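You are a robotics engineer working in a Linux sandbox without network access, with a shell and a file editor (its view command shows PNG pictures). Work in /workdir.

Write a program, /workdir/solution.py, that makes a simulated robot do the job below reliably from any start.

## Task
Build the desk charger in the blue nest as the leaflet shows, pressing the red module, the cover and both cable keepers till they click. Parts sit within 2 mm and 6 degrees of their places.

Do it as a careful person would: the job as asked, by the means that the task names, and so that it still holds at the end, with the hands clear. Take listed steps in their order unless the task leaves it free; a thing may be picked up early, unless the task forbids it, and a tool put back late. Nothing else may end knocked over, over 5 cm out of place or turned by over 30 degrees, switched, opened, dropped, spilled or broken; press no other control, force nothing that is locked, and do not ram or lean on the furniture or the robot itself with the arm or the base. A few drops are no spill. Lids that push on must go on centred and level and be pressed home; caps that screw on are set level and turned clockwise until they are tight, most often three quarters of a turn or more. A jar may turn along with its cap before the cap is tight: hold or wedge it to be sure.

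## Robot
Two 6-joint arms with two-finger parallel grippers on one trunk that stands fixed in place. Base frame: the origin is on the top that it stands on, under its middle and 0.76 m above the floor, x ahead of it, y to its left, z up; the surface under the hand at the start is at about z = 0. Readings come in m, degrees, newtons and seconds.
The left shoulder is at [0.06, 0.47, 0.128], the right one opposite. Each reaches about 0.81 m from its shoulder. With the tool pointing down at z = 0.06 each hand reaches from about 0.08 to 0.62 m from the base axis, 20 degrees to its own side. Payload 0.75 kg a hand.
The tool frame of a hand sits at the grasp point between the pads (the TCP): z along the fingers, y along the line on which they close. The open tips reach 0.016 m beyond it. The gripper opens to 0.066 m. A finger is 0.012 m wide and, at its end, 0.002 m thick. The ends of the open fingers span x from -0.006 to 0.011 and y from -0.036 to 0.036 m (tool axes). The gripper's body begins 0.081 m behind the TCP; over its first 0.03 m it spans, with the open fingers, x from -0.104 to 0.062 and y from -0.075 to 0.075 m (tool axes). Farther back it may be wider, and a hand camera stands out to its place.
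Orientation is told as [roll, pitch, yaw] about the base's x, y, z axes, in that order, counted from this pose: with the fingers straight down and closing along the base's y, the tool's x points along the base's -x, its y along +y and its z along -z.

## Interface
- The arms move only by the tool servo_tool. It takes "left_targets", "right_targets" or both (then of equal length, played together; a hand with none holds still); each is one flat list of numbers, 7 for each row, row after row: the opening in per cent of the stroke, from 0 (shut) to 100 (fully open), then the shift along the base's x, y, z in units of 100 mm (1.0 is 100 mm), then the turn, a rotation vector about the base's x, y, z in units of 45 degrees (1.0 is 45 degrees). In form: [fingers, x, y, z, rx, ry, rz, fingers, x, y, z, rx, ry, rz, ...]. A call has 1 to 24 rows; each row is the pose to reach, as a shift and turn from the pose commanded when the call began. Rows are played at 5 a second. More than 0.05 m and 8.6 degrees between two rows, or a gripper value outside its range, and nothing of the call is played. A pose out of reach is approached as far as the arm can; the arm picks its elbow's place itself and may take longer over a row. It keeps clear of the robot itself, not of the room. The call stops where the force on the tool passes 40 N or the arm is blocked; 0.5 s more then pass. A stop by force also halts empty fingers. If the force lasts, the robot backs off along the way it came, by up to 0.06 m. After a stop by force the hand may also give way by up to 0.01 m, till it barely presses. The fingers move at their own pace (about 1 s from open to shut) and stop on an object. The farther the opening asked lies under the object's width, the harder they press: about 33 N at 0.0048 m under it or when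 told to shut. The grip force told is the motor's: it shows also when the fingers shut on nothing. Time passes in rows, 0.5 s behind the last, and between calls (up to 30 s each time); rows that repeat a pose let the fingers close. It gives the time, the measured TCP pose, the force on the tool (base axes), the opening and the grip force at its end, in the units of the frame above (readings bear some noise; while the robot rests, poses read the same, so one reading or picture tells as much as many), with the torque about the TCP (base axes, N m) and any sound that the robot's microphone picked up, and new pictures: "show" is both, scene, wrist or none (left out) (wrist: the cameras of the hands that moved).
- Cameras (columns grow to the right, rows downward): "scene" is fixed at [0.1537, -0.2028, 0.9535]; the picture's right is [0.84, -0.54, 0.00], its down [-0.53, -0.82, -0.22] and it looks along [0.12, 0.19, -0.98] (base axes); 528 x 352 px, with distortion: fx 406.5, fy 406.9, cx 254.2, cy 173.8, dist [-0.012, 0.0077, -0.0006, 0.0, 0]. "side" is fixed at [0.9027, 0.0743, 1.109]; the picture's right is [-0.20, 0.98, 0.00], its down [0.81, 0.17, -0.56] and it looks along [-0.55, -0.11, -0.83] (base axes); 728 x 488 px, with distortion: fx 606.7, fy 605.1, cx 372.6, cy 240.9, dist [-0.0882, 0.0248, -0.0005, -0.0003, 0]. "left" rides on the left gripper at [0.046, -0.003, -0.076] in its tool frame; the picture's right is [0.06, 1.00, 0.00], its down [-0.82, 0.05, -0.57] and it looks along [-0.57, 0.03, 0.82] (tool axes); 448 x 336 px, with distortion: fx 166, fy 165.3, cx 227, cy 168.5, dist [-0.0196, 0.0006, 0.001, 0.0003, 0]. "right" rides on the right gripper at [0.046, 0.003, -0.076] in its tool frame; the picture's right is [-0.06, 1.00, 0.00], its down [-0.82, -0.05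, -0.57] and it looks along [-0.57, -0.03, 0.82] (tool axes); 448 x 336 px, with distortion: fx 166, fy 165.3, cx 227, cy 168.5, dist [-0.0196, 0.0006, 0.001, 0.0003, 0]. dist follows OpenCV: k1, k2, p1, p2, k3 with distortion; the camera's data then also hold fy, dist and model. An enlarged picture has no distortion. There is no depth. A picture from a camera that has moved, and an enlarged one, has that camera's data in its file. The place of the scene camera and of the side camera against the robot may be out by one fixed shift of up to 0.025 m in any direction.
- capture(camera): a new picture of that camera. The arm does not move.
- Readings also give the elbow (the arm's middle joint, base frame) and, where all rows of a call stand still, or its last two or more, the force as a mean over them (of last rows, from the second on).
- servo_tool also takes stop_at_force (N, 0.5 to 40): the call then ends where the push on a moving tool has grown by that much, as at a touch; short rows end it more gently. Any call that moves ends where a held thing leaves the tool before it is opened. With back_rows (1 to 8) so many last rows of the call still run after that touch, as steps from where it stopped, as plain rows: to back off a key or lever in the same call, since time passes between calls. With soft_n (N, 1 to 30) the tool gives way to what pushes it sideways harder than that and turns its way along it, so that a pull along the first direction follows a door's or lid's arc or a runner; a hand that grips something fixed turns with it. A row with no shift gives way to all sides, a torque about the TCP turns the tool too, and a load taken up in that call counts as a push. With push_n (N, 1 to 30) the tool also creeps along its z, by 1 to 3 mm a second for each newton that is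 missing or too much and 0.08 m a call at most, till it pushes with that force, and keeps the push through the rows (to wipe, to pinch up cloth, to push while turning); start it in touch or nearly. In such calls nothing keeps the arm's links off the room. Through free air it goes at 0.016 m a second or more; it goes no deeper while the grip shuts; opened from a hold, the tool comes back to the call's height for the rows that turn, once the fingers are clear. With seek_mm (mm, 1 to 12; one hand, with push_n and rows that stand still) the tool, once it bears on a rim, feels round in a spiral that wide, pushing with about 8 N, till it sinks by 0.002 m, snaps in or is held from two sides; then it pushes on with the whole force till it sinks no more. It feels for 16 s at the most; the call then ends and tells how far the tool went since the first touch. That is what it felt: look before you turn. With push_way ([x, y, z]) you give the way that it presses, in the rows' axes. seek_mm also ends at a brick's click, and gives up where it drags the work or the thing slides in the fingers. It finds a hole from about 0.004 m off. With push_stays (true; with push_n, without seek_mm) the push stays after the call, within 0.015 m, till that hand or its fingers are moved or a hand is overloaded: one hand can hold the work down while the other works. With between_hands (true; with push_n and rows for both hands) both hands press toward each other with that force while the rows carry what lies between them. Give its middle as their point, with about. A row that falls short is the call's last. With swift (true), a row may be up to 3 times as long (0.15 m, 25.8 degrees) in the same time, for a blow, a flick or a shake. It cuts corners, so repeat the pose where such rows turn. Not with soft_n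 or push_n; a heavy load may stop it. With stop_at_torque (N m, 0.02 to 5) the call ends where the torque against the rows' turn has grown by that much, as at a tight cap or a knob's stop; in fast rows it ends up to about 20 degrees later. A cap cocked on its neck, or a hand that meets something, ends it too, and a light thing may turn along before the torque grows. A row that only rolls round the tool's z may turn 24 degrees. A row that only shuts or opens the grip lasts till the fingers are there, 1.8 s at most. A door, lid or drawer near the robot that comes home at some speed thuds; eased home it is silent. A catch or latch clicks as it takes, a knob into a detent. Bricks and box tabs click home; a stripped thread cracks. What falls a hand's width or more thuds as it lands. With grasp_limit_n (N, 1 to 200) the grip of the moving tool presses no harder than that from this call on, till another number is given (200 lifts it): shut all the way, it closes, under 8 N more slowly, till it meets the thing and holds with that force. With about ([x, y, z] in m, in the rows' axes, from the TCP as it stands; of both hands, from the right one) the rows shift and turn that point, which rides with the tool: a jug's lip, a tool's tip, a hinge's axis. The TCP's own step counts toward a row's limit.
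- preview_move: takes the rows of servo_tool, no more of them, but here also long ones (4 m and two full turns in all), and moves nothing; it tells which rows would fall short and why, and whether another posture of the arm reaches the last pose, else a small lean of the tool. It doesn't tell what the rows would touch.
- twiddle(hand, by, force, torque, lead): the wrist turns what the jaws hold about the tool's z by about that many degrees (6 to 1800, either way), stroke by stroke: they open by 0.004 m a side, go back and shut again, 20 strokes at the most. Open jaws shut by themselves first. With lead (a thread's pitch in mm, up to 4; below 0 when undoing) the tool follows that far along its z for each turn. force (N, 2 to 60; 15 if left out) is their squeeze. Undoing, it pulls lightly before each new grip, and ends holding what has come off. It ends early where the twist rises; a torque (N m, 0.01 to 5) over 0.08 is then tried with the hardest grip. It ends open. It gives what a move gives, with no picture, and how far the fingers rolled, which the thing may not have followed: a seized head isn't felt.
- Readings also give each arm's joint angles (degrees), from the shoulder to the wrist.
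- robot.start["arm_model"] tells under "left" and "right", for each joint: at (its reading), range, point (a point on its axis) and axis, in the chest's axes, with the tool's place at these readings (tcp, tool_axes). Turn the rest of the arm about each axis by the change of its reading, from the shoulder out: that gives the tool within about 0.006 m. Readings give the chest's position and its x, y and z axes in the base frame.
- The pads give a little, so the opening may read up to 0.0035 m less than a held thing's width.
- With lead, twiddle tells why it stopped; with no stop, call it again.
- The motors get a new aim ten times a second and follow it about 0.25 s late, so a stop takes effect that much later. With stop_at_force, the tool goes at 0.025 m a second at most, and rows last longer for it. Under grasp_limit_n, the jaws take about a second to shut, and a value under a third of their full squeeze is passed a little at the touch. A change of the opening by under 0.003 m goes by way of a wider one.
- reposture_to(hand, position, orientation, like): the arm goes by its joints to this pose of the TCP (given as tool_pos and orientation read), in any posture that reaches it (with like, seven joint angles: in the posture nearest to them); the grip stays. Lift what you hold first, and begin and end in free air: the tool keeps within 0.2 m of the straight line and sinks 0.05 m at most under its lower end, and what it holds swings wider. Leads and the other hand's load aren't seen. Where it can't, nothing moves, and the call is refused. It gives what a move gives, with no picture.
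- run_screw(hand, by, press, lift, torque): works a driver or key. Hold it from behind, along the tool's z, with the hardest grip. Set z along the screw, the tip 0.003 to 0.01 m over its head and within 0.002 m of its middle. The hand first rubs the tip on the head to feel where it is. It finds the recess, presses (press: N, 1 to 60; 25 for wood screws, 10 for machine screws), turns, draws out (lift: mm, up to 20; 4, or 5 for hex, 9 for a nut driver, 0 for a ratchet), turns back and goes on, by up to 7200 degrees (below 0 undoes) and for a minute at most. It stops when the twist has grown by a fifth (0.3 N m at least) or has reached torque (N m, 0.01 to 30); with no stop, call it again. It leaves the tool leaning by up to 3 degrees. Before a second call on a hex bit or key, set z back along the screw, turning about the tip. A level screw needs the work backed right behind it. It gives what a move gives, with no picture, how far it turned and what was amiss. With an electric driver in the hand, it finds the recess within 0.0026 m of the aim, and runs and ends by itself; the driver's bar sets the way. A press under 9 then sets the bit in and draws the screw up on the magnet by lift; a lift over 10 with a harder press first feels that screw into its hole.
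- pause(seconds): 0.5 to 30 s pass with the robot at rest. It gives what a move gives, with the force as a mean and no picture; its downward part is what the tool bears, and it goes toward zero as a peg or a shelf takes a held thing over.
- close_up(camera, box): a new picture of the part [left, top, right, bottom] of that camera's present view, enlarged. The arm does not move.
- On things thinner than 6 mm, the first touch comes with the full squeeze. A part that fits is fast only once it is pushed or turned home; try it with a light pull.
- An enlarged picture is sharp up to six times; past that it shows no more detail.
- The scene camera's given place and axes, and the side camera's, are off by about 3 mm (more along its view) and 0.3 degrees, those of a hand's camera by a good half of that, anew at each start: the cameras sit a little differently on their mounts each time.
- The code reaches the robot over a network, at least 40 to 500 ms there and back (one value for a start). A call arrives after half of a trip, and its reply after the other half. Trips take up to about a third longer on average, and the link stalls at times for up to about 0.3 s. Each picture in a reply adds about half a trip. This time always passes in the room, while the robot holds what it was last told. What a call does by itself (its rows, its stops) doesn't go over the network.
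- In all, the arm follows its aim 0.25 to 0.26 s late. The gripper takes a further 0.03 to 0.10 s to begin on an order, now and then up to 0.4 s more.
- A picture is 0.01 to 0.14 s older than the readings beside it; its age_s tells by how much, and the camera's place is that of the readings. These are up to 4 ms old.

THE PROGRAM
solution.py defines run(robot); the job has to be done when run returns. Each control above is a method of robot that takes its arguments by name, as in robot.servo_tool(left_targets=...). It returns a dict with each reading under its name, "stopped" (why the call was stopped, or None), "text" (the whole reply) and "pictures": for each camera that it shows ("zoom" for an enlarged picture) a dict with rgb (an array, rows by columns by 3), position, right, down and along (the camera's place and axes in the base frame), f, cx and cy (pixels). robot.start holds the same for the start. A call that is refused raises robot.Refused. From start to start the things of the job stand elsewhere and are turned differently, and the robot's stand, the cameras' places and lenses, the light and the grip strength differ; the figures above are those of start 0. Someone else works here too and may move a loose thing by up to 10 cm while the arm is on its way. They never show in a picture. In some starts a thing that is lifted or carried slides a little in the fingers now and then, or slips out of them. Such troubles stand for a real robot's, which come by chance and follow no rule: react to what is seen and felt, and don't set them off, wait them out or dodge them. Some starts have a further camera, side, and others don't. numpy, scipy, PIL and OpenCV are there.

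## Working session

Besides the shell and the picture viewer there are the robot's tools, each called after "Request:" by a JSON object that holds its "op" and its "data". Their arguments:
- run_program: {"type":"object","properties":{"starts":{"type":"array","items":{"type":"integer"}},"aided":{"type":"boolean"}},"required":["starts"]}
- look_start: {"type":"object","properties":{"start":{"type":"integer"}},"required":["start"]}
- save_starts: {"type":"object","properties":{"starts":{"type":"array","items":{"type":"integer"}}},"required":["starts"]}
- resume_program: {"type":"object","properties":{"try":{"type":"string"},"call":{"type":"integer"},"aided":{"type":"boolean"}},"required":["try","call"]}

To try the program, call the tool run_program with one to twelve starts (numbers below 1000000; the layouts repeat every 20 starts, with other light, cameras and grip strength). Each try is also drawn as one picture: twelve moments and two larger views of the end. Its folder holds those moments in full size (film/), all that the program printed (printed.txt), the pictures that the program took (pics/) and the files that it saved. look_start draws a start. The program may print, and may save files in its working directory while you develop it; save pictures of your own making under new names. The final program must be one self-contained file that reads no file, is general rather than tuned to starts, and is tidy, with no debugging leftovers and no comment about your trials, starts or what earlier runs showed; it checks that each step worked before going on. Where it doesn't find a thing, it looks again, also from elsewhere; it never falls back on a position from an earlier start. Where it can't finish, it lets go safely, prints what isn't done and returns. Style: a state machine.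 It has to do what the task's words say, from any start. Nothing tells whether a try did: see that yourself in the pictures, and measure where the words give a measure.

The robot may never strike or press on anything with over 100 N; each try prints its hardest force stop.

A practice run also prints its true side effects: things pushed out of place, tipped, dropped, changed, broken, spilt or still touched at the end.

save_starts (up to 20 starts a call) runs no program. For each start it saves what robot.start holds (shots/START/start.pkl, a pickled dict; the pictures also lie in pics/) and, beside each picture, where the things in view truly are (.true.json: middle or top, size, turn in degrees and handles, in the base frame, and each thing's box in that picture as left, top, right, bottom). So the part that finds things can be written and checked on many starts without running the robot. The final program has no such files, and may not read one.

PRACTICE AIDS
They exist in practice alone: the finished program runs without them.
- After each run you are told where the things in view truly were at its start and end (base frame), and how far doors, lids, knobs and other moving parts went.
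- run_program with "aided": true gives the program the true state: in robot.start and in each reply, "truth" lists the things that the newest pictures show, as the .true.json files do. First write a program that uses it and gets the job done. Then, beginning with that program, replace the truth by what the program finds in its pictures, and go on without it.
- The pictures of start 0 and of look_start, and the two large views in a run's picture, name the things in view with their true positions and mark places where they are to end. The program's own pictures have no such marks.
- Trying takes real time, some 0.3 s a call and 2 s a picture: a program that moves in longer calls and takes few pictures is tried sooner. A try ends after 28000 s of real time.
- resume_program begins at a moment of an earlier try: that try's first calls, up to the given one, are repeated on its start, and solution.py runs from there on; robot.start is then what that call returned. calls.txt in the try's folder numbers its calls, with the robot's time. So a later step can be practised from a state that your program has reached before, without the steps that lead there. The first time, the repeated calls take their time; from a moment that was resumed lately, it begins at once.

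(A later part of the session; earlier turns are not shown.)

```bash
cd /workdir; cat src/a_geom.py src/b_model.py src/c_parts.py
```

```text
"""Builds the desk charger in the blue nest.

Lengths are in mm and angles in degrees unless said otherwise; a pose is a 4x4 matrix.
"""
import collections
import functools
import itertools

import cv2
import numpy as np
from scipy.spatial import ConvexHull
from scipy.spatial.transform import Rotation

cv2.setNumThreads(1)

# ---------------------------------------------------------------- poses

X, Y, Z = np.eye(3)
DOWN = np.diag([-1.0, 1.0, -1.0])


def unit(v):
    return v / (np.linalg.norm(v, axis=-1, keepdims=True) + 1e-12)


def rot(vector):
    return cv2.Rodrigues(np.radians(np.array(vector, float)))[0]


def rotvec(R):
    return Rotation.from_matrix(R).as_rotvec(degrees=True)


def angle(R):
    return float(np.degrees(np.arccos(np.clip((np.trace(R[:3, :3]) - 1) / 2, -1, 1))))


def spin(axis, degrees):
    """The rotations about one axis by an array of angles."""
    cross = np.cross(axis, -np.eye(3))
    a = np.radians(degrees)[..., None, None]
    return np.eye(3) + np.sin(a) * cross + (1 - np.cos(a)) * (cross @ cross)


def pose(R=np.eye(3), p=(0, 0, 0)):
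    T = np.zeros(max(np.shape(R)[:-2], np.shape(p)[:-1], key=len) + (4, 4))
    T[..., :3, :3], T[..., :3, 3], T[..., 3, 3] = R, p, 1
    return T


def shift(x, y, z):
    return pose(p=(x, y, z))


def turn(axis, degrees):
    return pose(rot(np.asarray(axis, float) * degrees))


def inv(T):
    return pose(T[:3, :3].T, -T[:3, :3].T @ T[:3, 3])


def apply(T, points):
    return np.asarray(points, float) @ T[:3, :3].T + T[:3, 3]


def nudged(T, step):
    """T shifted by step[:3] and turned about its origin by step[3:], in the outer frame's axes."""
    return pose(rot(step[3:]) @ T[:3, :3], T[:3, 3] + step[:3])


def gap(A, B):
    """The step that nudges B onto A."""
    return np.r_[A[:3, 3] - B[:3, 3], rotvec(A[:3, :3] @ B[:3, :3].T)]


def lever(arm):
    """Turns a step about one point into the same motion told about a point that far from it."""
    M = np.eye(6)
    M[:3, 3:] = np.radians(np.cross(np.eye(3), arm).T)
    return M


def both(R):
    return np.kron(np.eye(2), R[:3, :3])


def aligning(a, b):
    """The least rotation that takes direction a to direction b."""
    axis = np.cross(a, b)
    size = np.linalg.norm(axis)
    return rot((axis / size if size > 1e-9 else unit(np.cross(a, X + 2 * Y))) * np.degrees(np.arctan2(size, a @ b)))


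def yaw_of(T):
    return float(np.degrees(np.arctan2(T[1, 0], T[0, 0])))


def tilt_of(T):
    return float(np.degrees(np.arccos(np.clip(T[2, 2], -1, 1))))


# ---------------------------------------------------------------- solid models

class Solid:
    """A convex body. Without a colour it is a cut; with paint it only colours what is there."""

    def __init__(self, points, colour, fillet=0.0, paint=False):
        self.points, self.colour, self.fillet, self.paint = np.array(points, float), colour, fillet, paint

    def prepare(self):
        hull = ConvexHull(self.points)
        _, first, face = np.unique(np.round(hull.equations, 3) + 0.0, axis=0, return_index=True, return_inverse=True)
        self.planes, face = hull.equations[first], face.ravel()
        self.low, self.high = self.points.min(0), self.points.max(0)
        self.triangles = [(corners, face[i]) for i, corners in enumerate(hull.simplices)]
        self.edges = [(*np.delete(corners, k), face[i], face[j])
                      for i, corners in enumerate(hull.simplices)
                      for k, j in enumerate(hull.neighbors[i]) if face[i] < face[j]]

    def holds(self, points):
        near = np.flatnonzero(((points >= self.low - 1e-6) & (points <= self.high + 1e-6)).all(1))
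        return near[(points[near] @ self.planes[:, :3].T + self.planes[:, 3] <= 1e-6).all(1)]


def outline(u, v, radius=0.0, steps=4):
    """The corners of a rectangle with rounded corners; a number for u or v is a half width."""
    (u0, u1), (v0, v1) = [(-s, s) if np.isscalar(s) else sorted(s) for s in (u, v)]
    if not radius:
        return np.array([(u1, v1), (u0, v1), (u0, v0), (u1, v0)])
    centres = [(u1 - radius, v1 - radius), (u0 + radius, v1 - radius), (u0 + radius, v0 + radius), (u1 - radius, v0 + radius)]
    return np.array([np.add(c, radius * np.array([np.cos(a), np.sin(a)]))
                     for k, c in enumerate(centres) for a in np.pi / 2 * (k + np.linspace(0, 1, steps + 1))])


def circle(u, v, radius, steps=20):
    a = np.linspace(0, 2 * np.pi, steps, endpoint=False)
    return np.c_[u + radius * np.cos(a), v + radius * np.sin(a)]


def loft(layers, colour, axis=2, **options):
    """The solid through (outline, height) layers stacked along an axis."""
    return Solid(np.vstack([np.insert(shape, axis, height, axis=1) for shape, height in layers]), colour, **options)


def box(x, y, z, colour, radius=0.0, **options):
    return loft([(outline(x, y, radius), h) for h in ((-z, z) if np.isscalar(z) else z)], colour, **options)


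def lathe(x, y, profile, colour, steps=20, **options):
    return loft([(circle(x, y, r, steps), h) for r, h in profile], colour, **options)


class Model:
    """Solids laid over one another in order, with samples of the edges and faces that result."""

    RING = np.radians(np.arange(2.5, 360, 5))

    def __init__(self, solids, spacing, cell):
        self.solids, self.spacing, self.cell = solids, spacing, cell
        for solid in solids:
            solid.prepare()
        self.colours = sorted({s.colour for s in solids if s.colour})
        corners = np.vstack([s.points for s in solids if s.colour and not s.paint])
        self.hull = corners[ConvexHull(corners).vertices]
        self.low, self.high = corners.min(0), corners.max(0)
        self.size = float(np.linalg.norm(self.high - self.low))
        self.middle = (self.low + self.high) / 2
        self.sample_edges(spacing)
        self.sample_faces(spacing * 1.5)
        self.fill_grid()

    def material(self, points):
        """The index of each point's colour, or -1 in the air."""
        found = np.full(len(points), -1, np.int8)
        for solid in self.solids:
            inside = solid.holds(points)
            if solid.paint:
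                inside = inside[found[inside] >= 0]
            found[inside] = self.colours.index(solid.colour) if solid.colour else -1
        return found

    def sample_edges(self, spacing):
        rows = []
        for s, solid in enumerate(self.solids):
            for a, b, f, g in solid.edges:
                length = np.linalg.norm(solid.points[a] - solid.points[b])
                count = max(1, round(length / spacing))
                if length > 0.15:
                    rows += [(*(solid.points[a] * (1 - t) + solid.points[b] * t), *(solid.points[b] - solid.points[a]) / length,
                              *solid.planes[f, :3], *solid.planes[g, :3], length / count, solid.fillet, s, a, b, t)
                             for t in (np.arange(count) + 0.5) / count]
        rows = np.array(rows)
        point, along, u = rows[:, 0:3], rows[:, 3:6], rows[:, 6:9]
        v = np.cross(along, u)

        def around(a):
            return np.cos(a)[..., None] * u[:, None] + np.sin(a)[..., None] * v[:, None]

        ring = self.material((point[:, None] + 0.12 * around(self.RING[None])).reshape(-1, 3)).reshape(len(rows), -1)
        air = ring < 0
        begins, ends = air & ~np.roll(air, 1, 1), air & ~np.roll(air, -1, 1)
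        first, last, each = begins.argmax(1), ends.argmax(1), np.arange(len(rows))
        sides = np.c_[ring[each, first - 1], ring[each, (last + 1) % len(self.RING)]]
        bend = air.sum(1) * 5 - 180
        normals = around(np.c_[self.RING[first] + np.radians(87.5), self.RING[last] - np.radians(87.5)])
        crease = (np.abs(bend) > 33) | (sides[:, 0] != sides[:, 1])
        keep = (begins.sum(1) == 1) & (crease | (bend > 7))
        _, once = np.unique(np.round(point[keep] / 0.1), axis=0, return_index=True)
        keep = np.flatnonzero(keep)[np.sort(once)]
        self.point, self.along, self.normals = point[keep], along[keep], normals[keep]
        self.crease, self.convex, self.sides = crease[keep], bend[keep] > 7, sides[keep]
        self.length = rows[keep, 12]
        self.fillet = rows[keep, 13] * (bend[keep] > 33)
        self.origin = rows[keep, 14:]

    def sample_faces(self, spacing):
        points, normals, faces = [], [], []
        for s, solid in enumerate(self.solids):
            for corners, face in solid.triangles if not solid.paint else ():
                a, b, c = solid.points[corners]
                k = np.arange(int(np.linalg.norm(np.cross(b - a, c - a)) / 2 / spacing ** 2 + 0.7))
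                uv = (0.5 + np.outer(k + 1, (0.7548776662, 0.5698402910))) % 1
                uv[uv.sum(1) > 1] = 1 - uv[uv.sum(1) > 1]
                points.append(a + uv @ [b - a, c - a])
                normals.append(np.tile(solid.planes[face, :3] * (1 if solid.colour else -1), (len(k), 1)))
                faces.append(np.full(len(k), s * 1000 + face))
        points, normals, faces = np.vstack(points), np.vstack(normals), np.concatenate(faces)
        inner = self.material(points - 0.05 * normals)
        keep = (inner >= 0) & (self.material(points + 0.05 * normals) < 0)
        self.skin, self.skin_normal, self.skin_colour = points[keep], normals[keep], inner[keep]

    def fill_grid(self):
        shape = np.ceil((self.high - self.low) / self.cell).astype(int) + 2
        self.corner = self.low - self.cell
        self.grid = np.zeros(shape, bool)
        for solid in self.solids:
            if solid.paint:
                continue
            low = np.clip(((solid.low - self.corner) / self.cell).astype(int), 0, shape - 1)
            high = np.clip(((solid.high - self.corner) / self.cell).astype(int) + 1, 1, shape)
            cells = np.stack(np.mgrid[low[0]:high[0], low[1]:high[1], low[2]:high[2]], -1).reshape(-1, 3)
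            for chunk in np.array_split(cells, len(cells) // 50000 + 1):
                self.grid[tuple(chunk[solid.holds(self.corner + (chunk + 0.5) * self.cell)].T)] = bool(solid.colour)

    def filled(self, points):
        cells = ((points - self.corner) / self.cell).astype(np.int32)
        np.clip(cells, 0, np.array(self.grid.shape) - 1, out=cells)
        return self.grid[cells[..., 0], cells[..., 1], cells[..., 2]]

    def hides(self, points, eye):
        """Whether the model lies between each point and the eye, both in the model's frame."""
        ray = unit(eye - points) + 1e-9
        a, b = (self.low - points) / ray, (self.high - points) / ray
        enter = np.maximum(np.minimum(a, b).max(1), 1.5 * self.cell)
        leave = np.minimum(np.maximum(a, b).min(1), np.linalg.norm(eye - points, axis=1))
        hit = np.zeros(len(points), bool)
        through = np.flatnonzero(leave > enter)
        if len(through):
            span = (leave - enter)[through]
            steps = np.linspace(0, 1, int(np.clip(span.max() / (2 * self.cell), 4, 60)), dtype=np.float32)
            reach = (enter[through, None] + span[:, None] * steps).astype(np.float32)
            path = points[through, None].astype(np.float32) + reach[..., None] * ray[through, None].astype(np.float32)
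            hit[through] = self.filled(path).any(1)
        return hit

    def edges_seen(self, eye):
        """The indices of the edge samples that show from the eye, their places, which are outlines,
        the way out of the model at each, and the colours that show beside them."""
        ray = unit(eye - self.point)
        facing = np.einsum('nkj,nj->nk', self.normals, ray)
        rim = self.convex & ((facing > 0).sum(1) == 1)
        seen = np.flatnonzero(rim | (self.crease & (facing > 0).all(1)))
        normals, ray, rim = self.normals[seen], ray[seen], rim[seen]
        middle = unit(normals.sum(1))
        grazing = unit(np.cross(self.along[seen], ray))
        grazing *= np.sign((grazing * middle).sum(1))[:, None]
        outward = np.where(rim[:, None], grazing, middle)
        depth = 1 / np.maximum((middle * normals[:, 0]).sum(1), 0.3)
        points = self.point[seen] + self.fillet[seen, None] * (outward - middle * depth[:, None])
        clear = ~self.hides(self.point[seen] + self.cell * outward, eye)
        colours = np.where(facing[seen] > 0, self.sides[seen], self.sides[seen, ::-1])
        return seen[clear], points[clear], rim[clear], outward[clear], colours[clear]

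    def faces_seen(self, eye):
        seen = np.flatnonzero((self.skin_normal * unit(eye - self.skin)).sum(1) > 0.2)
        return seen[~self.hides(self.skin[seen] + self.cell * self.skin_normal[seen], eye)]


# ---------------------------------------------------------------- the things of the job

SIDES = (-1, 1)
NEST_FLOOR, TRAY_TOP = 16.0, 12.0


def nest_solids():
    pocket = outline(56.6, 29.5, 4.9)
    return [box(80, 45, (0, 12.3), 'steel', fillet=0.4), box(68.45, 39.35, (12.3, 21), 'navy', 4.1, fillet=0.4),
            loft([(pocket, NEST_FLOOR), (pocket, 21)], None), loft([(pocket, 17.6), (outline(58.2, 31.2, 4.9), 21)], None)]


def tray_solids():
    return [box(175, 100, (0, TRAY_TOP), 'steel', 8, fillet=0.5)]


def housing_solids():
    solids = [box(56, 29, (0, 20), 'white', 4.65, fillet=0.5), box(53.1, 26.1, (6.3, 20), None, 2.3),
              box(39.3, 26.1, (3.2, 6.3), None), box((-56, -53.1), 11.05, (6.3, 20), None)]
    for s in SIDES:
        solids += [box((53.1, 56), (4.55 * s, 21.55 * s), (6.3, 20), None), box(34.85, (15.85 * s, 22.25 * s), (3.2, 6.3), 'white')]
    return solids + [lathe(31.1 * s, -18, [(1.95, 6.3), (1.95, 10.9), (0.55, 14.8)], 'white', 12) for s in SIDES]


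def board_solids():
    holes = [(-31, -18, 2.4), (31, -18, 2.4), (27, 4, 2.4), (-1, -10, 1.45), (-1, 10, 1.45)]
    chips = [(-16, 18, 3, 1.5, 'black'), (21, -12, 2, 2, 'black'), (-18, -18, 2.5, 2, 'black'),
             (12, 18, 0.85, 1.5, 'gold'), (29, -9, 0.8, 1.5, 'gold'), (-10, -18, 0.8, 1.5, 'gold')]
    solids = [box(36, 23, (0, 1.6), 'green', 2.1)]
    solids += [box((x - a, x + a), (y - a, y + a), (0, 1.6), None) for x, y, a in holes]
    solids += [box((x - a, x + a), (y - b, y + b), (1.6, 2.2), colour) for x, y, a, b, colour in chips]
    solids += [box((-28.9, -13.1), (5.4 * s, 10.9 * s), (1.6, 20.85), 'yellow', fillet=1) for s in SIDES]
    solids += [box((-31.85, -10.15), 5.4, (1.6, 21.25), 'black'), box((9.5, 16.5), 11.95, (1.6, 6.55), 'black'),
               box((11.62, 14.38), 9.55, (1.6, 6.55), None)]
    for x in (-31, 22, 31):
        solids += [lathe(x, 18, [(3.3, 1.6), (3.3, 12.5)], 'black', 16, fillet=0.5),
                   lathe(x, 18, [(2.9, 12.2), (2.9, 12.5)], 'metal', 16, paint=True)]
    return solids


def guide_solids():
    return [lathe(0, 0, [(6, 3.9), (6, 26)], 'mint', 24, fillet=0.4), lathe(0, 0, [(0.65, 0), (1.85, 2.7), (1.85, 3.9)], 'mint pin', 12),
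            lathe(0, 0, [(2.5, 26), (2.5, 27.6), (0.85, 32)], 'mint tip', 12)]


def cooler_solids():
    fins = [box((1.35 * s, 5 * s), (y - 0.73, y + 0.73), (4, 26), 'metal') for s in SIDES for y in np.linspace(-14.27, 14.27, 7)]
    return [box(1.35, 15, (4, 26), 'metal')] + fins + [lathe(0, 10 * s, [(0.2, 0), (1, 2.3), (1, 4)], 'metal pin', 10) for s in SIDES]


def module_solids():
    return [box(2.95, 13, (18.1, 22), 'red', fillet=0.4), box(0.8, 13, (4.5, 18.1), 'red'), box(0.8, 9.1, (0, 4.5), 'gold')] + [
        box((0.8 * s, 2.7 * s), 8, (4.7, 16.8), 'black') for s in SIDES]


def block_solids(colour, half):
    return [box((-9.05, 3.92), half, (0, 21), colour, fillet=0.3), box((3.92, 7.7), half - 2.37, (0, 21), colour),
            box((7.7, 9.05), half, (0, 21), colour, fillet=0.3)] + [
        box((-8.2, -4.47), (3.17 * s, 4.95 * s), (20.7, 21), 'gold pad', paint=True) for s in SIDES]


def cover_solids():
    solids = [box(56, 29, (2.6, 18), 'white', 4.9, fillet=0.6), box(53.6, 26.6, (0, 16), None, 2.7), box(40, 25.8, (0, 16), 'white'),
              box((-56, -53.6), 10.9, (0, 11), None), box((23.7, 30.4), (0.65, 7.35), (16, 18), None)]
    solids += [box((53.6, 56), (4.6 * s, 21.4 * s), (0, 11), None) for s in SIDES]
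    solids += [box((x - 2.7, x + 2.7), 5.25, (16, 18), None) for x in (-32, -8)]
    return solids


def keeper_solids():
    return [box(7, 13, (2.95, 16), 'grey', 3.05, fillet=0.3), box(2.25, 4.9, (0, 2.95), 'grey peg', fillet=0.4),
            box(7, 0.96, (12, 16), None), loft([(circle(0, 12, 2.5, 14), x) for x in (-7, 7)], None, axis=0)]


def finger_solids(s):
    return [loft([(outline((-2.2, 7.9), (0.1 * s, 1.7 * s)), 16), (outline((-21.3, 17.9), (5.4 * s, 24.7 * s)), -36)], 'black')]


class Kind:
    """What is known about one sort of thing, in its own frame; z is up when it is fitted.

    rests: its axes that may point up when it lies loose.
    stands: those on which it may be put down on the way.
    turns: how many times it looks the same in a full turn about z.
    faces: for each axis along which the fingers may close, the width and the flat
        patches (u0, u1, v0, v1) in the two other axes.
    anchors: the points that the fingers may aim at.
    waist: the height about which it looks much the same when turned over.
    contrast: how well its edges show where the light is poor.
    """

    def __init__(self, solids, spacing, cell, rests=(Z,), stands=(Z,), turns=1, faces=None, anchors=(), waist=None, contrast=1.0):
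        self.solids, self.spacing, self.cell = solids, spacing, cell
        self.rests, self.stands, self.faces, self.anchors, self.contrast = rests, stands, faces, anchors, contrast
        self.twins = np.array([turn(Z, 360 * k / turns) for k in range(turns)])
        self.flips = [] if waist is None else [shift(0, 0, 2 * waist) @ turn(axis, 180) for axis in (X, Y)[:1 + (turns == 1)]]

    def model(self):
        return Model(self.solids, self.spacing, self.cell)

    def resting(self, R, place, floor):
        """The pose that has this rotation, its middle over the place and its lowest point on the floor."""
        middle = R @ self.model.middle
        return pose(R, (place[0] - middle[0], place[1] - middle[1], floor - (self.model.hull @ R[2]).min()))


def block_kind(colour, half):
    sides = (Z, X, -X, Y, -Y, -Z)
    return Kind(block_solids(colour, half), 1.0, 0.4, sides, sides, anchors=[(0, 0, 10.5)], waist=10.5,
                faces={0: (18.1, [(-half, half, 0, 21)]), 1: (2 * half, [(-9, 4, 0, 21), (7.7, 9, 0, 21)]), 2: (21, [(-9, 9, -half, half)])})


NEST = Kind(nest_solids(), 2.5, 0.7, turns=2)
TRAY = Kind(tray_solids(), 3.0, 2.0, turns=2)
FINGERS = {s: Kind(finger_solids(s), 1.2, 0.7) for s in SIDES}
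HOUSING = Kind(housing_solids(), 2.0, 0.6, faces={1: (58, [(-50, 50, 0, 20)])}, anchors=[(0, 0, 10)])
BOARD = Kind(board_solids(), 1.5, 0.5, anchors=[(-21, 0, 11)],
             faces={0: (21.7, [(-5.4, 5.4, 2, 21)]), 1: (21.8, [(-28.5, -13.5, 2, 20.5)])})
GUIDE = Kind(guide_solids(), 1.0, 0.4, (Z, X), (X,), 24, {1: (12, [(-4, 4, 4, 26)])}, [(0, 0, 17)], 15, 0.55)
COOLER = Kind(cooler_solids(), 1.2, 0.3, (X, Z, Y, -Z), (X, Y, -Z), 2,
              {0: (10, [(-15, 15, 4, 26)]), 1: (30, [(-5, 5, 4, 26)]), 2: (22, [(-5, 5, -8, 8)])}, [(0, 0, 17)], 15)
MODULE = Kind(module_solids(), 1.0, 0.3, (X, Z, -Z), (X,), 2,
              {1: (26, [(-3, 3, 18, 22), (-1, 1, 4.5, 18)])}, [(0, 0, 15), (0, 0, 18)])
INLET, ORANGE_PORT, BLUE_PORT = block_kind('black', 13), block_kind('orange', 10.5), block_kind('blue', 10.5)
COVER = Kind(cover_solids(), 2.0, 0.6, faces={1: (58, [(-50, 50, 3, 18)])}, anchors=[(0, 0, 10)])
KEEPER = Kind(keeper_solids(), 1.0, 0.4, (Z, X, Y, -Z), (Z, X, Y, -Z), 2,
              {0: (14, [(-10, 10, 3, 16)]), 1: (26, [(-4.5, 4.5, 3, 16)])}, [(0, 0, 9.5)], 9.5)

# The leaflet's steps. seat is the part's pose in its base and sink how far it goes down after it
# first meets the base. press is the spot, in its own frame, that is pushed till it clicks, and
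# proud how high over its seat it may stand before that.
Step = collections.namedtuple('Step', 'name kind base seat sink press proud', defaults=[None, 0.0])
STEPS = [
    Step('lower housing', HOUSING, 'nest', shift(0, 0, NEST_FLOOR), 4.6),
    Step('main board', BOARD, 'lower housing', shift(0, 0, 6.7), 8.3),
    Step('light guide', GUIDE, 'main board', shift(27, 4, -2.3), 3.9),
    Step('cooling block', COOLER, 'main board', shift(-1, 0, -2.4), 4),
    Step('red module', MODULE, 'main board', shift(13, 0, 2), 4.5, (0, 0, 22), 4.0),
    Step('mains inlet', INLET, 'lower housing', shift(-48.6, 0, 6.8) @ turn(Z, 180), 13.2),
    Step('orange port block', ORANGE_PORT, 'lower housing', shift(48.6, -13.1, 6.8), 13.2),
    Step('blue port block', BLUE_PORT, 'lower housing', shift(48.6, 13.1, 6.8), 13.2),
    Step('top cover', COVER, 'lower housing', shift(0, 0, 17.8), 6.6, (5, 0, 18), 4.0),
    Step('first cable keeper', KEEPER, 'top cover', shift(-8, 0, 15.05), 2.95, (0, 0, 16), 2.4),
    Step('second cable keeper', KEEPER, 'top cover', shift(-32, 0, 15.05), 2.95, (0, 0, 16), 2.4),
]
```

```bash
cd /workdir; cat src/d_fit.py src/e_find.py
```

```text
# ---------------------------------------------------------------- pictures and pose fitting

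def camera_pose(picture):
    u, _, vt = np.linalg.svd(np.c_[picture['right'], picture['down'], picture['along']])
    return pose(u @ vt, np.array(picture['position']) * 1000)


class View:
    """An undistorted picture, the pose of its camera, and the things that may stand in the way."""

    def __init__(self, picture, camera, source=None):
        self.picture, self.source = picture, source
        self.mount = inv(source.pose) @ camera if source else None
        self.rgb = cv2.GaussianBlur(picture['rgb'].astype(np.float32), (0, 0), 0.8)
        self.f, self.centre = picture['f'], np.array([picture['cx'], picture['cy']])
        self.shape = np.array(self.rgb.shape[1::-1])
        self.camera, self.blockers, self.colours = camera, [], {}
        self.dx = cv2.Scharr(self.rgb, cv2.CV_32F, 1, 0, scale=1 / 32)
        self.dy = cv2.Scharr(self.rgb, cv2.CV_32F, 0, 1, scale=1 / 32)

    def refresh(self):
        """Takes over what has been learnt since about where the camera is."""
        self.camera = self.source.pose @ self.mount

    def crop(self, point, field):
        """The part of the view that shows a field that wide round a point."""
        pixel, depth = self.project(point)
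        half = field / 2 * self.f / depth
        (u0, v0), (u1, v1) = np.clip(pixel - half, 0, self.shape - 16).astype(int), np.clip(pixel + half, 16, self.shape).astype(int)
        part = View(dict(rgb=self.picture['rgb'][v0:v1, u0:u1], f=self.f, cx=self.centre[0] - u0, cy=self.centre[1] - v0), self.camera)
        part.blockers = self.blockers
        return part

    def suits(self, colour):
        """For each pixel, whether it could have this colour: 0 to 1."""
        if colour not in self.colours:
            self.colours[colour] = likeness(self.rgb, colour, 2.0)
        return self.colours[colour]

    def project(self, points):
        local = apply(inv(self.camera), points)
        depth = np.maximum(local[..., 2:], 1.0)
        return local[..., :2] / depth * self.f + self.centre, depth[..., 0]

    def ray(self, pixels):
        pixels = np.asarray(pixels, float)
        return unit(np.insert((pixels - self.centre) / self.f, 2, 1.0, axis=-1) @ self.camera[:3, :3].T)

    def on_level(self, pixels, height):
        ray = self.ray(pixels)
        return self.camera[:3, 3] + ray * ((height - self.camera[2, 3]) / np.minimum(ray[..., 2:], -0.05))

    def inside(self, pixels, margin=3):
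        return ((pixels > margin) & (pixels < self.shape - 1 - margin)).all(-1)

    def free(self, points):
        """Which points lie in the picture and behind none of the blockers."""
        free = self.inside(self.project(points)[0])
        for model, T in self.blockers:
            back = inv(T)
            free[free] = ~model.hides(apply(back, points[free]), apply(back, self.camera[:3, 3]))
        return free

    def sample(self, image, pixels):
        flat = pixels.reshape(-1, pixels.shape[-2], 2).astype(np.float32)
        values = cv2.remap(image, flat, None, cv2.INTER_LINEAR, borderMode=cv2.BORDER_REPLICATE)
        return values.reshape(*pixels.shape[:-1], -1)


def unstacked(pixels, along, cell):
    """The length that each piece of edge counts for, where several may lie on one another in the picture."""
    lengths, cells = np.linalg.norm(along, axis=1), (pixels // cell).astype(np.int64)
    upright = np.abs(along[:, 0]) > np.abs(along[:, 1])
    group = np.unique((cells[:, 0] * 100000 + cells[:, 1]) * 2 + upright, return_inverse=True)[1]
    return lengths * np.minimum(1, 1.4 * cell / (np.bincount(group, lengths)[group] + 1e-9))


class Contour:
    """The edges of a model that show in one view."""

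    def __init__(self, view, model, T, most=500):
        self.view, self.model = view, model
        index, points, rim, outward, colours = model.edges_seen(apply(inv(T), view.camera[:3, 3]))
        keep = np.flatnonzero(view.free(apply(T, points + 0.5 * outward)))
        self.share, self.thinning = len(keep) / max(len(points), 1), max(len(keep) / most, 1)
        keep = keep[np.linspace(0, len(keep) - 1, min(most, len(keep))).astype(int)]
        self.index, self.points, self.rim, self.outward = index[keep], points[keep], rim[keep], outward[keep]
        self.colours = colours[keep]

    def lay(self, T):
        """Projects the edges; slope tells how far each one moves across itself for a step of the pose."""
        view, world = self.view, apply(T, self.points)
        self.pixels, depth = view.project(world)
        along = view.project(world + 0.1 * self.model.along[self.index] @ T[:3, :3].T)[0] - self.pixels
        self.scale = view.f / depth
        pieces = 10 * along * self.model.length[self.index, None]
        self.weight = unstacked(self.pixels, pieces, max(2.5, self.model.spacing * self.scale.mean())) / self.scale
        self.length = self.weight.sum() * self.thinning
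        self.weight /= max(self.weight.mean(), 1e-9)
        self.across = unit(along) @ [[0, 1], [-1, 0]]
        out = view.project(world + 0.1 * self.outward @ T[:3, :3].T)[0] - self.pixels
        self.across *= np.where((out * self.across).sum(1) < 0, -1, 1)[:, None]
        local = np.c_[self.across, -(self.across * (self.pixels - view.centre)).sum(1) / view.f] * self.scale[:, None]
        push = local @ view.camera[:3, :3].T
        self.slope = np.c_[push, np.radians(np.cross(world - T[:3, 3], push))]

    def search(self, reach):
        """Finds the picture's edges on short lines across the model's."""
        steps = np.arange(-reach, reach + 1.0)
        lines = self.pixels[:, None] + self.across[:, None] * steps[:, None]
        dx, dy = self.view.sample(self.view.dx, lines), self.view.sample(self.view.dy, lines)
        a, b = self.across[:, None, :1].astype(np.float32), self.across[:, None, 1:].astype(np.float32)
        across, along = ((dx * a + dy * b) ** 2).sum(2), ((dy * a - dx * b) ** 2).sum(2)
        size = np.sqrt(across)
        low, mid, high = size[:, :-2], size[:, 1:-1], size[:, 2:]
        peak = (mid > low) & (mid >= high)
        self.offset = steps[1:-1] + peak * 0.5 * (high - low) / np.maximum(2 * mid - low - high, 1e-6)
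        sharp = (across / (across + along + 1e-6))[:, 1:-1] ** 6
        self.strength = peak * sharp * mid ** 2 / (mid ** 2 + 3.5 ** 2) * (0.15 + 0.85 * self.coloured(lines))
        self.pull = self.strength * np.sqrt(np.minimum(mid, 40) / 10 + 0.2)

    def coloured(self, lines):
        """Whether an edge at each step of the lines would have the model's colours beside it."""
        suit = np.zeros(lines.shape[:2], np.float32)
        for k in np.unique(self.colours):
            mine = (self.colours == k).any(1)
            suit[mine] = np.maximum(suit[mine], self.view.sample(self.view.suits(self.model.colours[k]), lines[mine])[..., 0])
        nearby = cv2.dilate(np.pad(suit, ((0, 0), (1, 1)), mode='edge'), np.ones((1, 3)))
        inner, outer = nearby[:, :-4], nearby[:, 4:]
        return np.where(self.rim[:, None], inner, np.minimum(inner, outer))

    def residual(self, moved, width):
        miss = self.offset - moved[:, None]
        vote = self.pull * np.exp(-0.5 * (miss / width) ** 2)
        total = vote.sum(1)
        return (vote * miss).sum(1) / (total + 1e-9), self.weight * total / (total + 0.25)

    def support(self, width=1.2):
        return (self.strength * np.exp(-0.5 * (self.offset / width) ** 2)).max(1)


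def fit(model, T, views, widths=(5, 3, 1.6, 1.0), prior=None, most=500):
    """Moves a pose till the model's edges lie on the pictures'.

    widths: how far off, in pixels, an edge may be in each round.
    prior: a pose and the 6x6 information that holds the result near it.
    Returns the pose, the share of edges found, and the information in the pictures.
    """
    info, contours = np.zeros((6, 6)), []
    for width in widths:
        contours = [c for c in (Contour(view, model, T, most) for view in views) if len(c.index) > 5]
        if not contours:
            return T, 0.0, info
        for c in contours:
            c.lay(T)
            c.search(int(3 * width) + 2)
        step = np.zeros(6)
        for _ in range(5):
            info, force = np.zeros((6, 6)), np.zeros(6)
            for c in contours:
                miss, weight = c.residual(c.slope @ step, width)
                weight = weight * min(1.0, 60 / len(miss)) / (0.5 * width) ** 2
                info += (c.slope.T * weight) @ c.slope
                force += c.slope.T @ (weight * miss)
            stiffness = info + 0.02 * np.eye(6)
            if prior is not None:
                stiffness, force = stiffness + prior[1], force + prior[1] @ (gap(prior[0], T) - step)
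            step += np.linalg.solve(stiffness, force)
        T = nudged(T, step)
    for c in contours:
        c.lay(T)
        c.search(4)
    found = sum(c.support() @ c.weight for c in contours) / sum(c.weight.sum() for c in contours)
    return T, float(found), info


def anneal(model, T, view, doubt, seed):
    """Tries many poses that the covariance allows, ever closer round the best, and returns the best."""
    contour, dice = Contour(view, model, T, 220), np.random.default_rng(seed)
    if len(contour.index) <= 5:
        return T
    contour.lay(T)
    root = np.linalg.cholesky(doubt)
    slope = (contour.slope @ root).astype(np.float32)
    blur = np.linalg.norm(slope, axis=1).max()
    reach = int(min(3 * blur, 80)) + 4
    contour.search(reach)
    starts = np.arange(len(slope)) * (2 * reach - 1) + reach - 0.5
    draws = 1.2 * dice.standard_normal((2000, 6), np.float32)
    for scatter in (0.5, 0.35, 0.24, 0.16, 0.1, 0.06, 0.04):
        width = max(0.3 * scatter * blur, 1.0)
        table = cv2.GaussianBlur(contour.strength.astype(np.float32), (0, 1), width) * 2.5 * width
        table = (np.minimum(table, 1) - 0.5 * cv2.blur(np.minimum(table, 1), (int(8 * width), 1))).ravel()
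        moved = np.clip(draws @ slope.T, 1 - reach, reach - 1)
        score = table[(moved + starts).astype(np.int32)] @ contour.weight / len(slope) - 0.002 * (draws ** 2).sum(1)
        best = draws[np.argsort(-score)[:int(10 + 120 * scatter)]]
        draws = np.vstack([best, best[dice.integers(len(best), size=900)] + scatter * dice.standard_normal((900, 6), np.float32)])
    return nudged(T, root @ best[0])


class Matcher:
    """Slides a model's edges over a shrunken picture."""

    BINS = 12

    def __init__(self, view, zoom, slack=1.0):
        self.view, self.zoom = view, min(zoom, 1.0)
        small = cv2.resize(view.rgb, None, fx=self.zoom, fy=self.zoom, interpolation=cv2.INTER_AREA)
        small = cv2.GaussianBlur(small, (0, 0), 0.6)
        dx, dy = cv2.Scharr(small, cv2.CV_32F, 1, 0, scale=1 / 32), cv2.Scharr(small, cv2.CV_32F, 0, 1, scale=1 / 32)
        xx, xy, yy = (dx * dx).sum(2), (dx * dy).sum(2), (dy * dy).sum(2)
        size = np.sqrt(xx + yy)
        size *= size > 0.6 * cv2.dilate(size, np.ones((3, 3)))
        strength, heading = size ** 2 / (size ** 2 + 6.0 ** 2), np.arctan2(2 * xy, xx - yy)
        self.pad = max(small.shape[:2]) // 2
        self.maps = []
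        for k in range(self.BINS):
            match = strength * (0.5 + 0.5 * np.cos(heading - 2 * np.pi * k / self.BINS)) ** 8
            match = cv2.GaussianBlur(cv2.dilate(match, np.ones((3, 3))), (0, 0), 0.8 * slack)
            match -= 0.6 * cv2.blur(match, (15, 15))
            self.maps.append(cv2.copyMakeBorder(match, *[self.pad] * 4, cv2.BORDER_CONSTANT, value=0.1))

    def scores(self, model, T, first, count):
        """The table of scores for the shifts, in shrunken pixels, from the first on."""
        view = self.view
        index, points, *_ = model.edges_seen(apply(inv(T), view.camera[:3, 3]))
        world = apply(T, points)
        pixels, depth = view.project(world)
        along = view.project(world + model.along[index] @ T[:3, :3].T * model.length[index, None])[0] - pixels
        run = np.cumsum(unstacked(pixels, along, 2.5 / self.zoom))
        pick = np.searchsorted(run, (np.arange(80) + 0.5) / 80 * run[-1])
        bins = np.round((np.arctan2(along[pick, 1], along[pick, 0]) / np.pi + 0.5) * self.BINS).astype(int) % self.BINS
        spots = np.round((pixels[pick] + 0.5) * self.zoom - 0.5).astype(int) + self.pad + first
        total = np.zeros(count[::-1], np.float32)
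        for k, (u, v) in zip(bins, np.clip(spots, 0, np.subtract(self.maps[0].shape[::-1], count))):
            total += self.maps[k][v:v + count[1], u:u + count[0]]
        return total / len(pick) * np.sqrt(run[-1] * depth.mean() / view.f / (5 * model.size))

    def best(self, model, T, reach):
        """The best score within reach pixels, and the pose moved there on its level."""
        reach = min(int(reach * self.zoom), self.pad)
        table = self.scores(model, T, -reach, (2 * reach + 1,) * 2)
        v, u = np.unravel_index(table.argmax(), table.shape)
        middle = apply(T, model.middle)
        moved = self.view.on_level(self.view.project(middle)[0] + np.subtract((u, v), reach) / self.zoom, middle[2])
        return float(table[v, u]), shift(*(moved - middle)) @ T


# ---------------------------------------------------------------- recognising things

# For each colour: its hue and how far that may be off, and its ranges of saturation and value.
# In a model, a second word after the colour marks a detail that counts on its own.
SHADES = {
    'black': (0, 180, 0.0, 0.3, 0.0, 0.36), 'grey': (0, 180, 0.0, 0.2, 0.14, 0.68), 'metal': (0, 180, 0.0, 0.24, 0.12, 1.0),
    'steel': (0, 180, 0.0, 0.24, 0.33, 1.0), 'white': (0, 180, 0.0, 0.24, 0.4, 1.0),
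    'blue': (219, 12, 0.3, 1.0, 0.15, 1.0), 'navy': (223, 12, 0.28, 1.0, 0.15, 0.85), 'red': (0, 10, 0.35, 1.0, 0.15, 1.0),
    'orange': (24, 8, 0.5, 1.0, 0.2, 1.0), 'gold': (42, 14, 0.25, 1.0, 0.3, 1.0), 'yellow': (53, 10, 0.38, 1.0, 0.2, 1.0),
    'green': (134, 18, 0.2, 1.0, 0.1, 0.9), 'mint': (124, 16, 0.27, 0.6, 0.3, 1.0),
    'gleam': (45, 40, 0.03, 0.3, 0.7, 1.0),
}
# How some colours look where they mirror the lamps, and how much that counts.
SHEENS = {'black': ('grey', 0.7), 'gold': ('gleam', 1.0)}


def likeness(rgb, colour, lenience=1.0):
    """How well each pixel, in an array of rows, suits the colour: 0 to 1."""
    colour = colour.split()[0]
    hue, off, s0, s1, v0, v1 = SHADES[colour]
    h, s, v = np.moveaxis(cv2.cvtColor(rgb / np.float32(255), cv2.COLOR_RGB2HSV), -1, 0)
    miss = np.maximum.reduce([(np.abs((h - hue + 180) % 360 - 180) - off) / 10, (s0 - s) / 0.1,
                              (s - s1) / 0.1 * np.minimum(v / 0.25 / lenience, 1) ** 2, (v0 - v) / 0.1, (v - v1) / 0.1])
    sheen, credit = SHEENS.get(colour, (None, 0))
    return np.clip(1 - miss / lenience, credit and credit * likeness(rgb, sheen, lenience), 1)


def colour_match(view, model, T):
    """The share of the visible surface that has the right colour, and a bonus for each colour seen."""
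    eye = apply(inv(T), view.camera[:3, 3])
    index = model.faces_seen(eye)
    index = index[view.free(apply(T, model.skin[index]))]
    if len(index) < 5:
        return 0.0, 0.0
    rgb = view.sample(view.rgb, view.project(apply(T, model.skin[index]))[0][None])
    weight = (model.skin_normal[index] * unit(eye - model.skin[index])).sum(1)
    total, bonus = 0.0, 0.0
    for k, colour in enumerate(model.colours):
        mine = model.skin_colour[index] == k
        if mine.any():
            match = likeness(rgb[:, mine], colour)[0] @ weight[mine]
            total += match
            bonus += (match / weight[mine].sum() - 0.5) * min(1.0, weight[mine].sum() / 4)
    return total / weight.sum(), bonus


class Sighting:
    """A pose of a thing, and how well one picture bears it out."""

    def __init__(self, view, model, T):
        self.T, self.support, self.colour, self.score = T, 0.0, 0.0, -9.0
        contour = Contour(view, model, T, 700)
        self.share = contour.share
        if len(contour.index) > 5:
            contour.lay(T)
            contour.search(4)
            found, lengths = contour.support(), contour.weight * contour.length / contour.weight.sum()
            self.support = found @ lengths / contour.length
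            self.colour, bonus = colour_match(view, model, T)
            for k, colour in enumerate(model.colours):
                detail = lengths * (contour.colours == k).any(1) * (' ' in colour)
                bonus += 2.5 * (found - 0.4) @ detail / max(detail.sum(), 14)
            self.score = (self.support - 0.3) * np.sqrt(contour.length / (5 * model.size)) + 0.5 * (self.colour - 1) + 0.1 * bonus


def lying_ways(kind, step, rests=None):
    """The distinct rotations in which the thing may rest on a level surface."""
    ways = []
    for up in kind.rests if rests is None else rests:
        period = 360 / len(kind.twins) if abs(up[2]) > 0.5 else 360
        ways += [rot(Z * yaw) @ aligning(up, Z) for yaw in np.arange(0, period, step)]
    return ways


def twin_near(kind, T, near):
    """Of the poses in which the thing looks the same as in T, the one nearest to another."""
    return min((T @ twin for twin in kind.twins), key=lambda U: angle(U @ inv(near)))


def distinct(kind, poses, most):
    kept = []
    for T in poses:
        middle = apply(T, kind.model.middle)
        if all(np.linalg.norm(middle - apply(U, kind.model.middle)) > 0.25 * kind.model.size
               or angle(twin_near(kind, T, U) @ inv(U)) > 17 for U in kept):
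            kept.append(T)
        if len(kept) == most:
            break
    return kept


def recognise(view, kind, place, reach, room=None, firmness=(0,) * 6):
    """The likeliest poses of a thing whose middle is within reach of a place, best first.

    room: what the thing may lie or lean on; without it, it is flat on the table.
    firmness: for each axis, how much the fit keeps to the resting pose that it starts from.
    """
    model, floors = kind.model, room.floors(place, reach + 0.3 * kind.model.size) if room else [0]
    scale = view.f / view.project(np.array([place[0], place[1], max(floors)]))[1]
    matcher = Matcher(view, 80 / (scale * model.size))
    widths = [w for w in (14, 9, 6, 4, 2.5, 1.6) if w < 0.04 * scale * model.size] + [1.0]

    def matched(poses, span, most):
        ranked = sorted((matcher.best(model, T, span * scale) for T in poses), key=lambda found: -found[0])
        return distinct(kind, (T for _, T in ranked if not room or room.bears(model, T)), most)

    def fitted(poses):
        hold, doubt = np.diag(np.add([0.02, 0.02, 0.05, 0.02, 0.02, 0.01], firmness)), np.diag(np.square([1, 1, 1.3, 1.2, 1.2, 3]))
        for rank, T in enumerate(poses):
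            fits = [fit(model, T, [view], widths, (T, hold), 300)]
            if rank < 4 and not any(firmness):
                fits.append(fit(model, anneal(model, T, view, doubt, rank), [view], widths[-3:], (T, hold), 300))
            yield Sighting(view, model, max(fits, key=lambda found: found[1])[0])

    level = [kind.resting(R, place, floor) for R in lying_ways(kind, 10) for floor in floors]
    found = list(fitted(matched(level, reach, 8)))
    if len(floors) > 1 and max([0] + [s.support for s in found]) < 0.68:
        ranked = sorted((matcher.best(model, T, reach * scale) for T in level[::len(floors)]), key=lambda found: -found[0])
        leaning = [kind.resting(rot(rot(Z * way) @ X * lean) @ T[:3, :3], apply(T, model.middle), min(floors))
                   for T in distinct(kind, [T for _, T in ranked], 4) for way in range(0, 360, 45) for lean in (17, 34)]
        found += fitted(matched(leaning, 0.25 * model.size, 5))
    found.sort(key=lambda s: -s.score)
    kept = distinct(kind, [s.T for s in found], 5)
    return [s for s in found if any(s.T is T for T in kept)]


def weighed(views, kind, poses):
    """Rival accounts of how a thing lies, best first; each is a sighting in each view, near one of the poses."""
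    model = kind.model

    def sighted(view, T, mm):
        middle, doubt = apply(T, model.middle), np.diag([mm ** 2] * 3 + [3.0 ** 2] * 3)
        for ray in (unit(middle - other.camera[:3, 3]) for other in (view, views[-1])):
            doubt[:3, :3] += 2 * mm ** 2 * np.outer(ray, ray)
        doubt = lever(T[:3, 3] - middle) @ doubt @ lever(T[:3, 3] - middle).T
        starts = [T] + [anneal(model, T, view, doubt, seed) for seed in range(2)]
        fits = [fit(model, start, [view], (2.5, 1.6, 1.0), (T, np.linalg.inv(doubt)), 300) for start in starts]
        return Sighting(view, model, max(fits, key=lambda found: found[1])[0])

    def merit(rival):
        return sum(seen.score for seen in rival)

    rivals = [[sighted(view, T, 1.8) for view in views] for T in distinct(kind, poses, 5)]
    for best in sorted(rivals, key=merit)[-1:]:
        rivals += [[sighted(view, seen.T @ flip, 0.7) for view, seen in zip(views, best)] for flip in kind.flips]
    rivals.sort(key=merit, reverse=True)
    kept = distinct(kind, [rival[-1].T for rival in rivals], 3)
    return [(merit(rival), rival) for rival in rivals if any(rival[-1].T is T for T in kept)]


def silhouette(view, points, margin):
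    """The pixels within the margin, in mm, of the hull of some points."""
    mask = cv2.fillConvexPoly(np.zeros(view.shape[::-1], np.uint8), cv2.convexHull(view.project(points)[0].astype(np.int32)), 1)
    size = np.ones((2 * round(abs(margin) * view.f / view.camera[2, 3]) + 1,) * 2)
    return (cv2.dilate if margin > 0 else cv2.erode)(mask, size) > 0


def foreign(view, tray):
    """The pixels of a top view that show neither the bare mat nor the bare tray."""
    red, green, blue = np.moveaxis(view.rgb, -1, 0)
    mat = (green > 1.04 * red + 1) & (green > 0.97 * blue) & (green > 1.03 * (red + blue) / 2 + 1)
    edges = np.sqrt((view.dx ** 2 + view.dy ** 2).sum(2)) > 5 + 0.04 * green
    hull = apply(tray.pose, TRAY.model.hull)
    top, whole = silhouette(view, hull[hull[:, 2] > TRAY_TOP / 2], -2), silhouette(view, hull, 2)
    found = np.where(whole, edges & top, edges | ~mat).astype(np.uint8)
    return cv2.morphologyEx(found, cv2.MORPH_CLOSE, cv2.getStructuringElement(cv2.MORPH_ELLIPSE, (11, 11))) > 0


def likely_places(view, kind, most, strange=None):
    """The places in a top view where the thing's edges and colours match best.

    strange: the pixels that nothing explains so far; a small thing has to be an island of them.
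    """
    model, scale = kind.model, view.f / view.camera[2, 3]
    matcher = Matcher(view, 6.6 / np.sqrt(model.size) / scale)
    shape = np.round(view.shape * matcher.zoom).astype(int)
    width = 0.13 * model.size * scale * matcher.zoom

    def blurred(image, widths=1):
        return cv2.GaussianBlur(cv2.resize(image.astype(np.float32), tuple(shape), interpolation=cv2.INTER_AREA), (0, 0), widths * width)

    shares = np.bincount(model.skin_colour, minlength=len(model.colours)) / len(model.skin)
    weight = sum(np.minimum(blurred(likeness(view.rgb, colour, 1.5), 1 if share > 0.9 else 1.6), 0.6 * share)
                 for colour, share in zip(model.colours, shares)) ** 2 / 0.36
    if strange is not None:
        weight *= np.minimum(blurred(strange) / 0.6, 1) * np.clip(1.3 - 1.8 * blurred(strange, 5), 0, 1)
    edges, cell = np.zeros_like(weight), int(0.21 * view.f * matcher.zoom)
    for u, v in itertools.product(range(0, shape[0], cell), range(0, shape[1], cell)):
        area = edges[v:v + cell, u:u + cell]
        if weight[v:v + cell, u:u + cell].max() > 0.25 * weight.max():
            place = view.on_level((np.array([u, v]) + cell / 2) / matcher.zoom, 10)
            for R in lying_ways(kind, 100 / np.sqrt(model.size)):
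                T = kind.resting(R, place, 0 if kind in (NEST, TRAY) else TRAY_TOP / 2)
                middle = view.project(apply(T, model.middle))[0]
                first = np.array([u, v]) - np.round((middle + 0.5) * matcher.zoom - 0.5).astype(int)
                np.maximum(area, matcher.scores(model, T, first, area.shape[::-1]), out=area)
    merit, places = edges * weight, []
    while len(places) < most and merit.max() > 0.03:
        pixel = np.unravel_index(merit.argmax(), merit.shape)[::-1]
        places.append(view.on_level((np.array(pixel) + 0.5) / matcher.zoom - 0.5, 0.5 * (TRAY_TOP + model.middle[2])))
        cv2.circle(merit, tuple(map(int, pixel)), int(4 * width), 0, -1)
    return places
```

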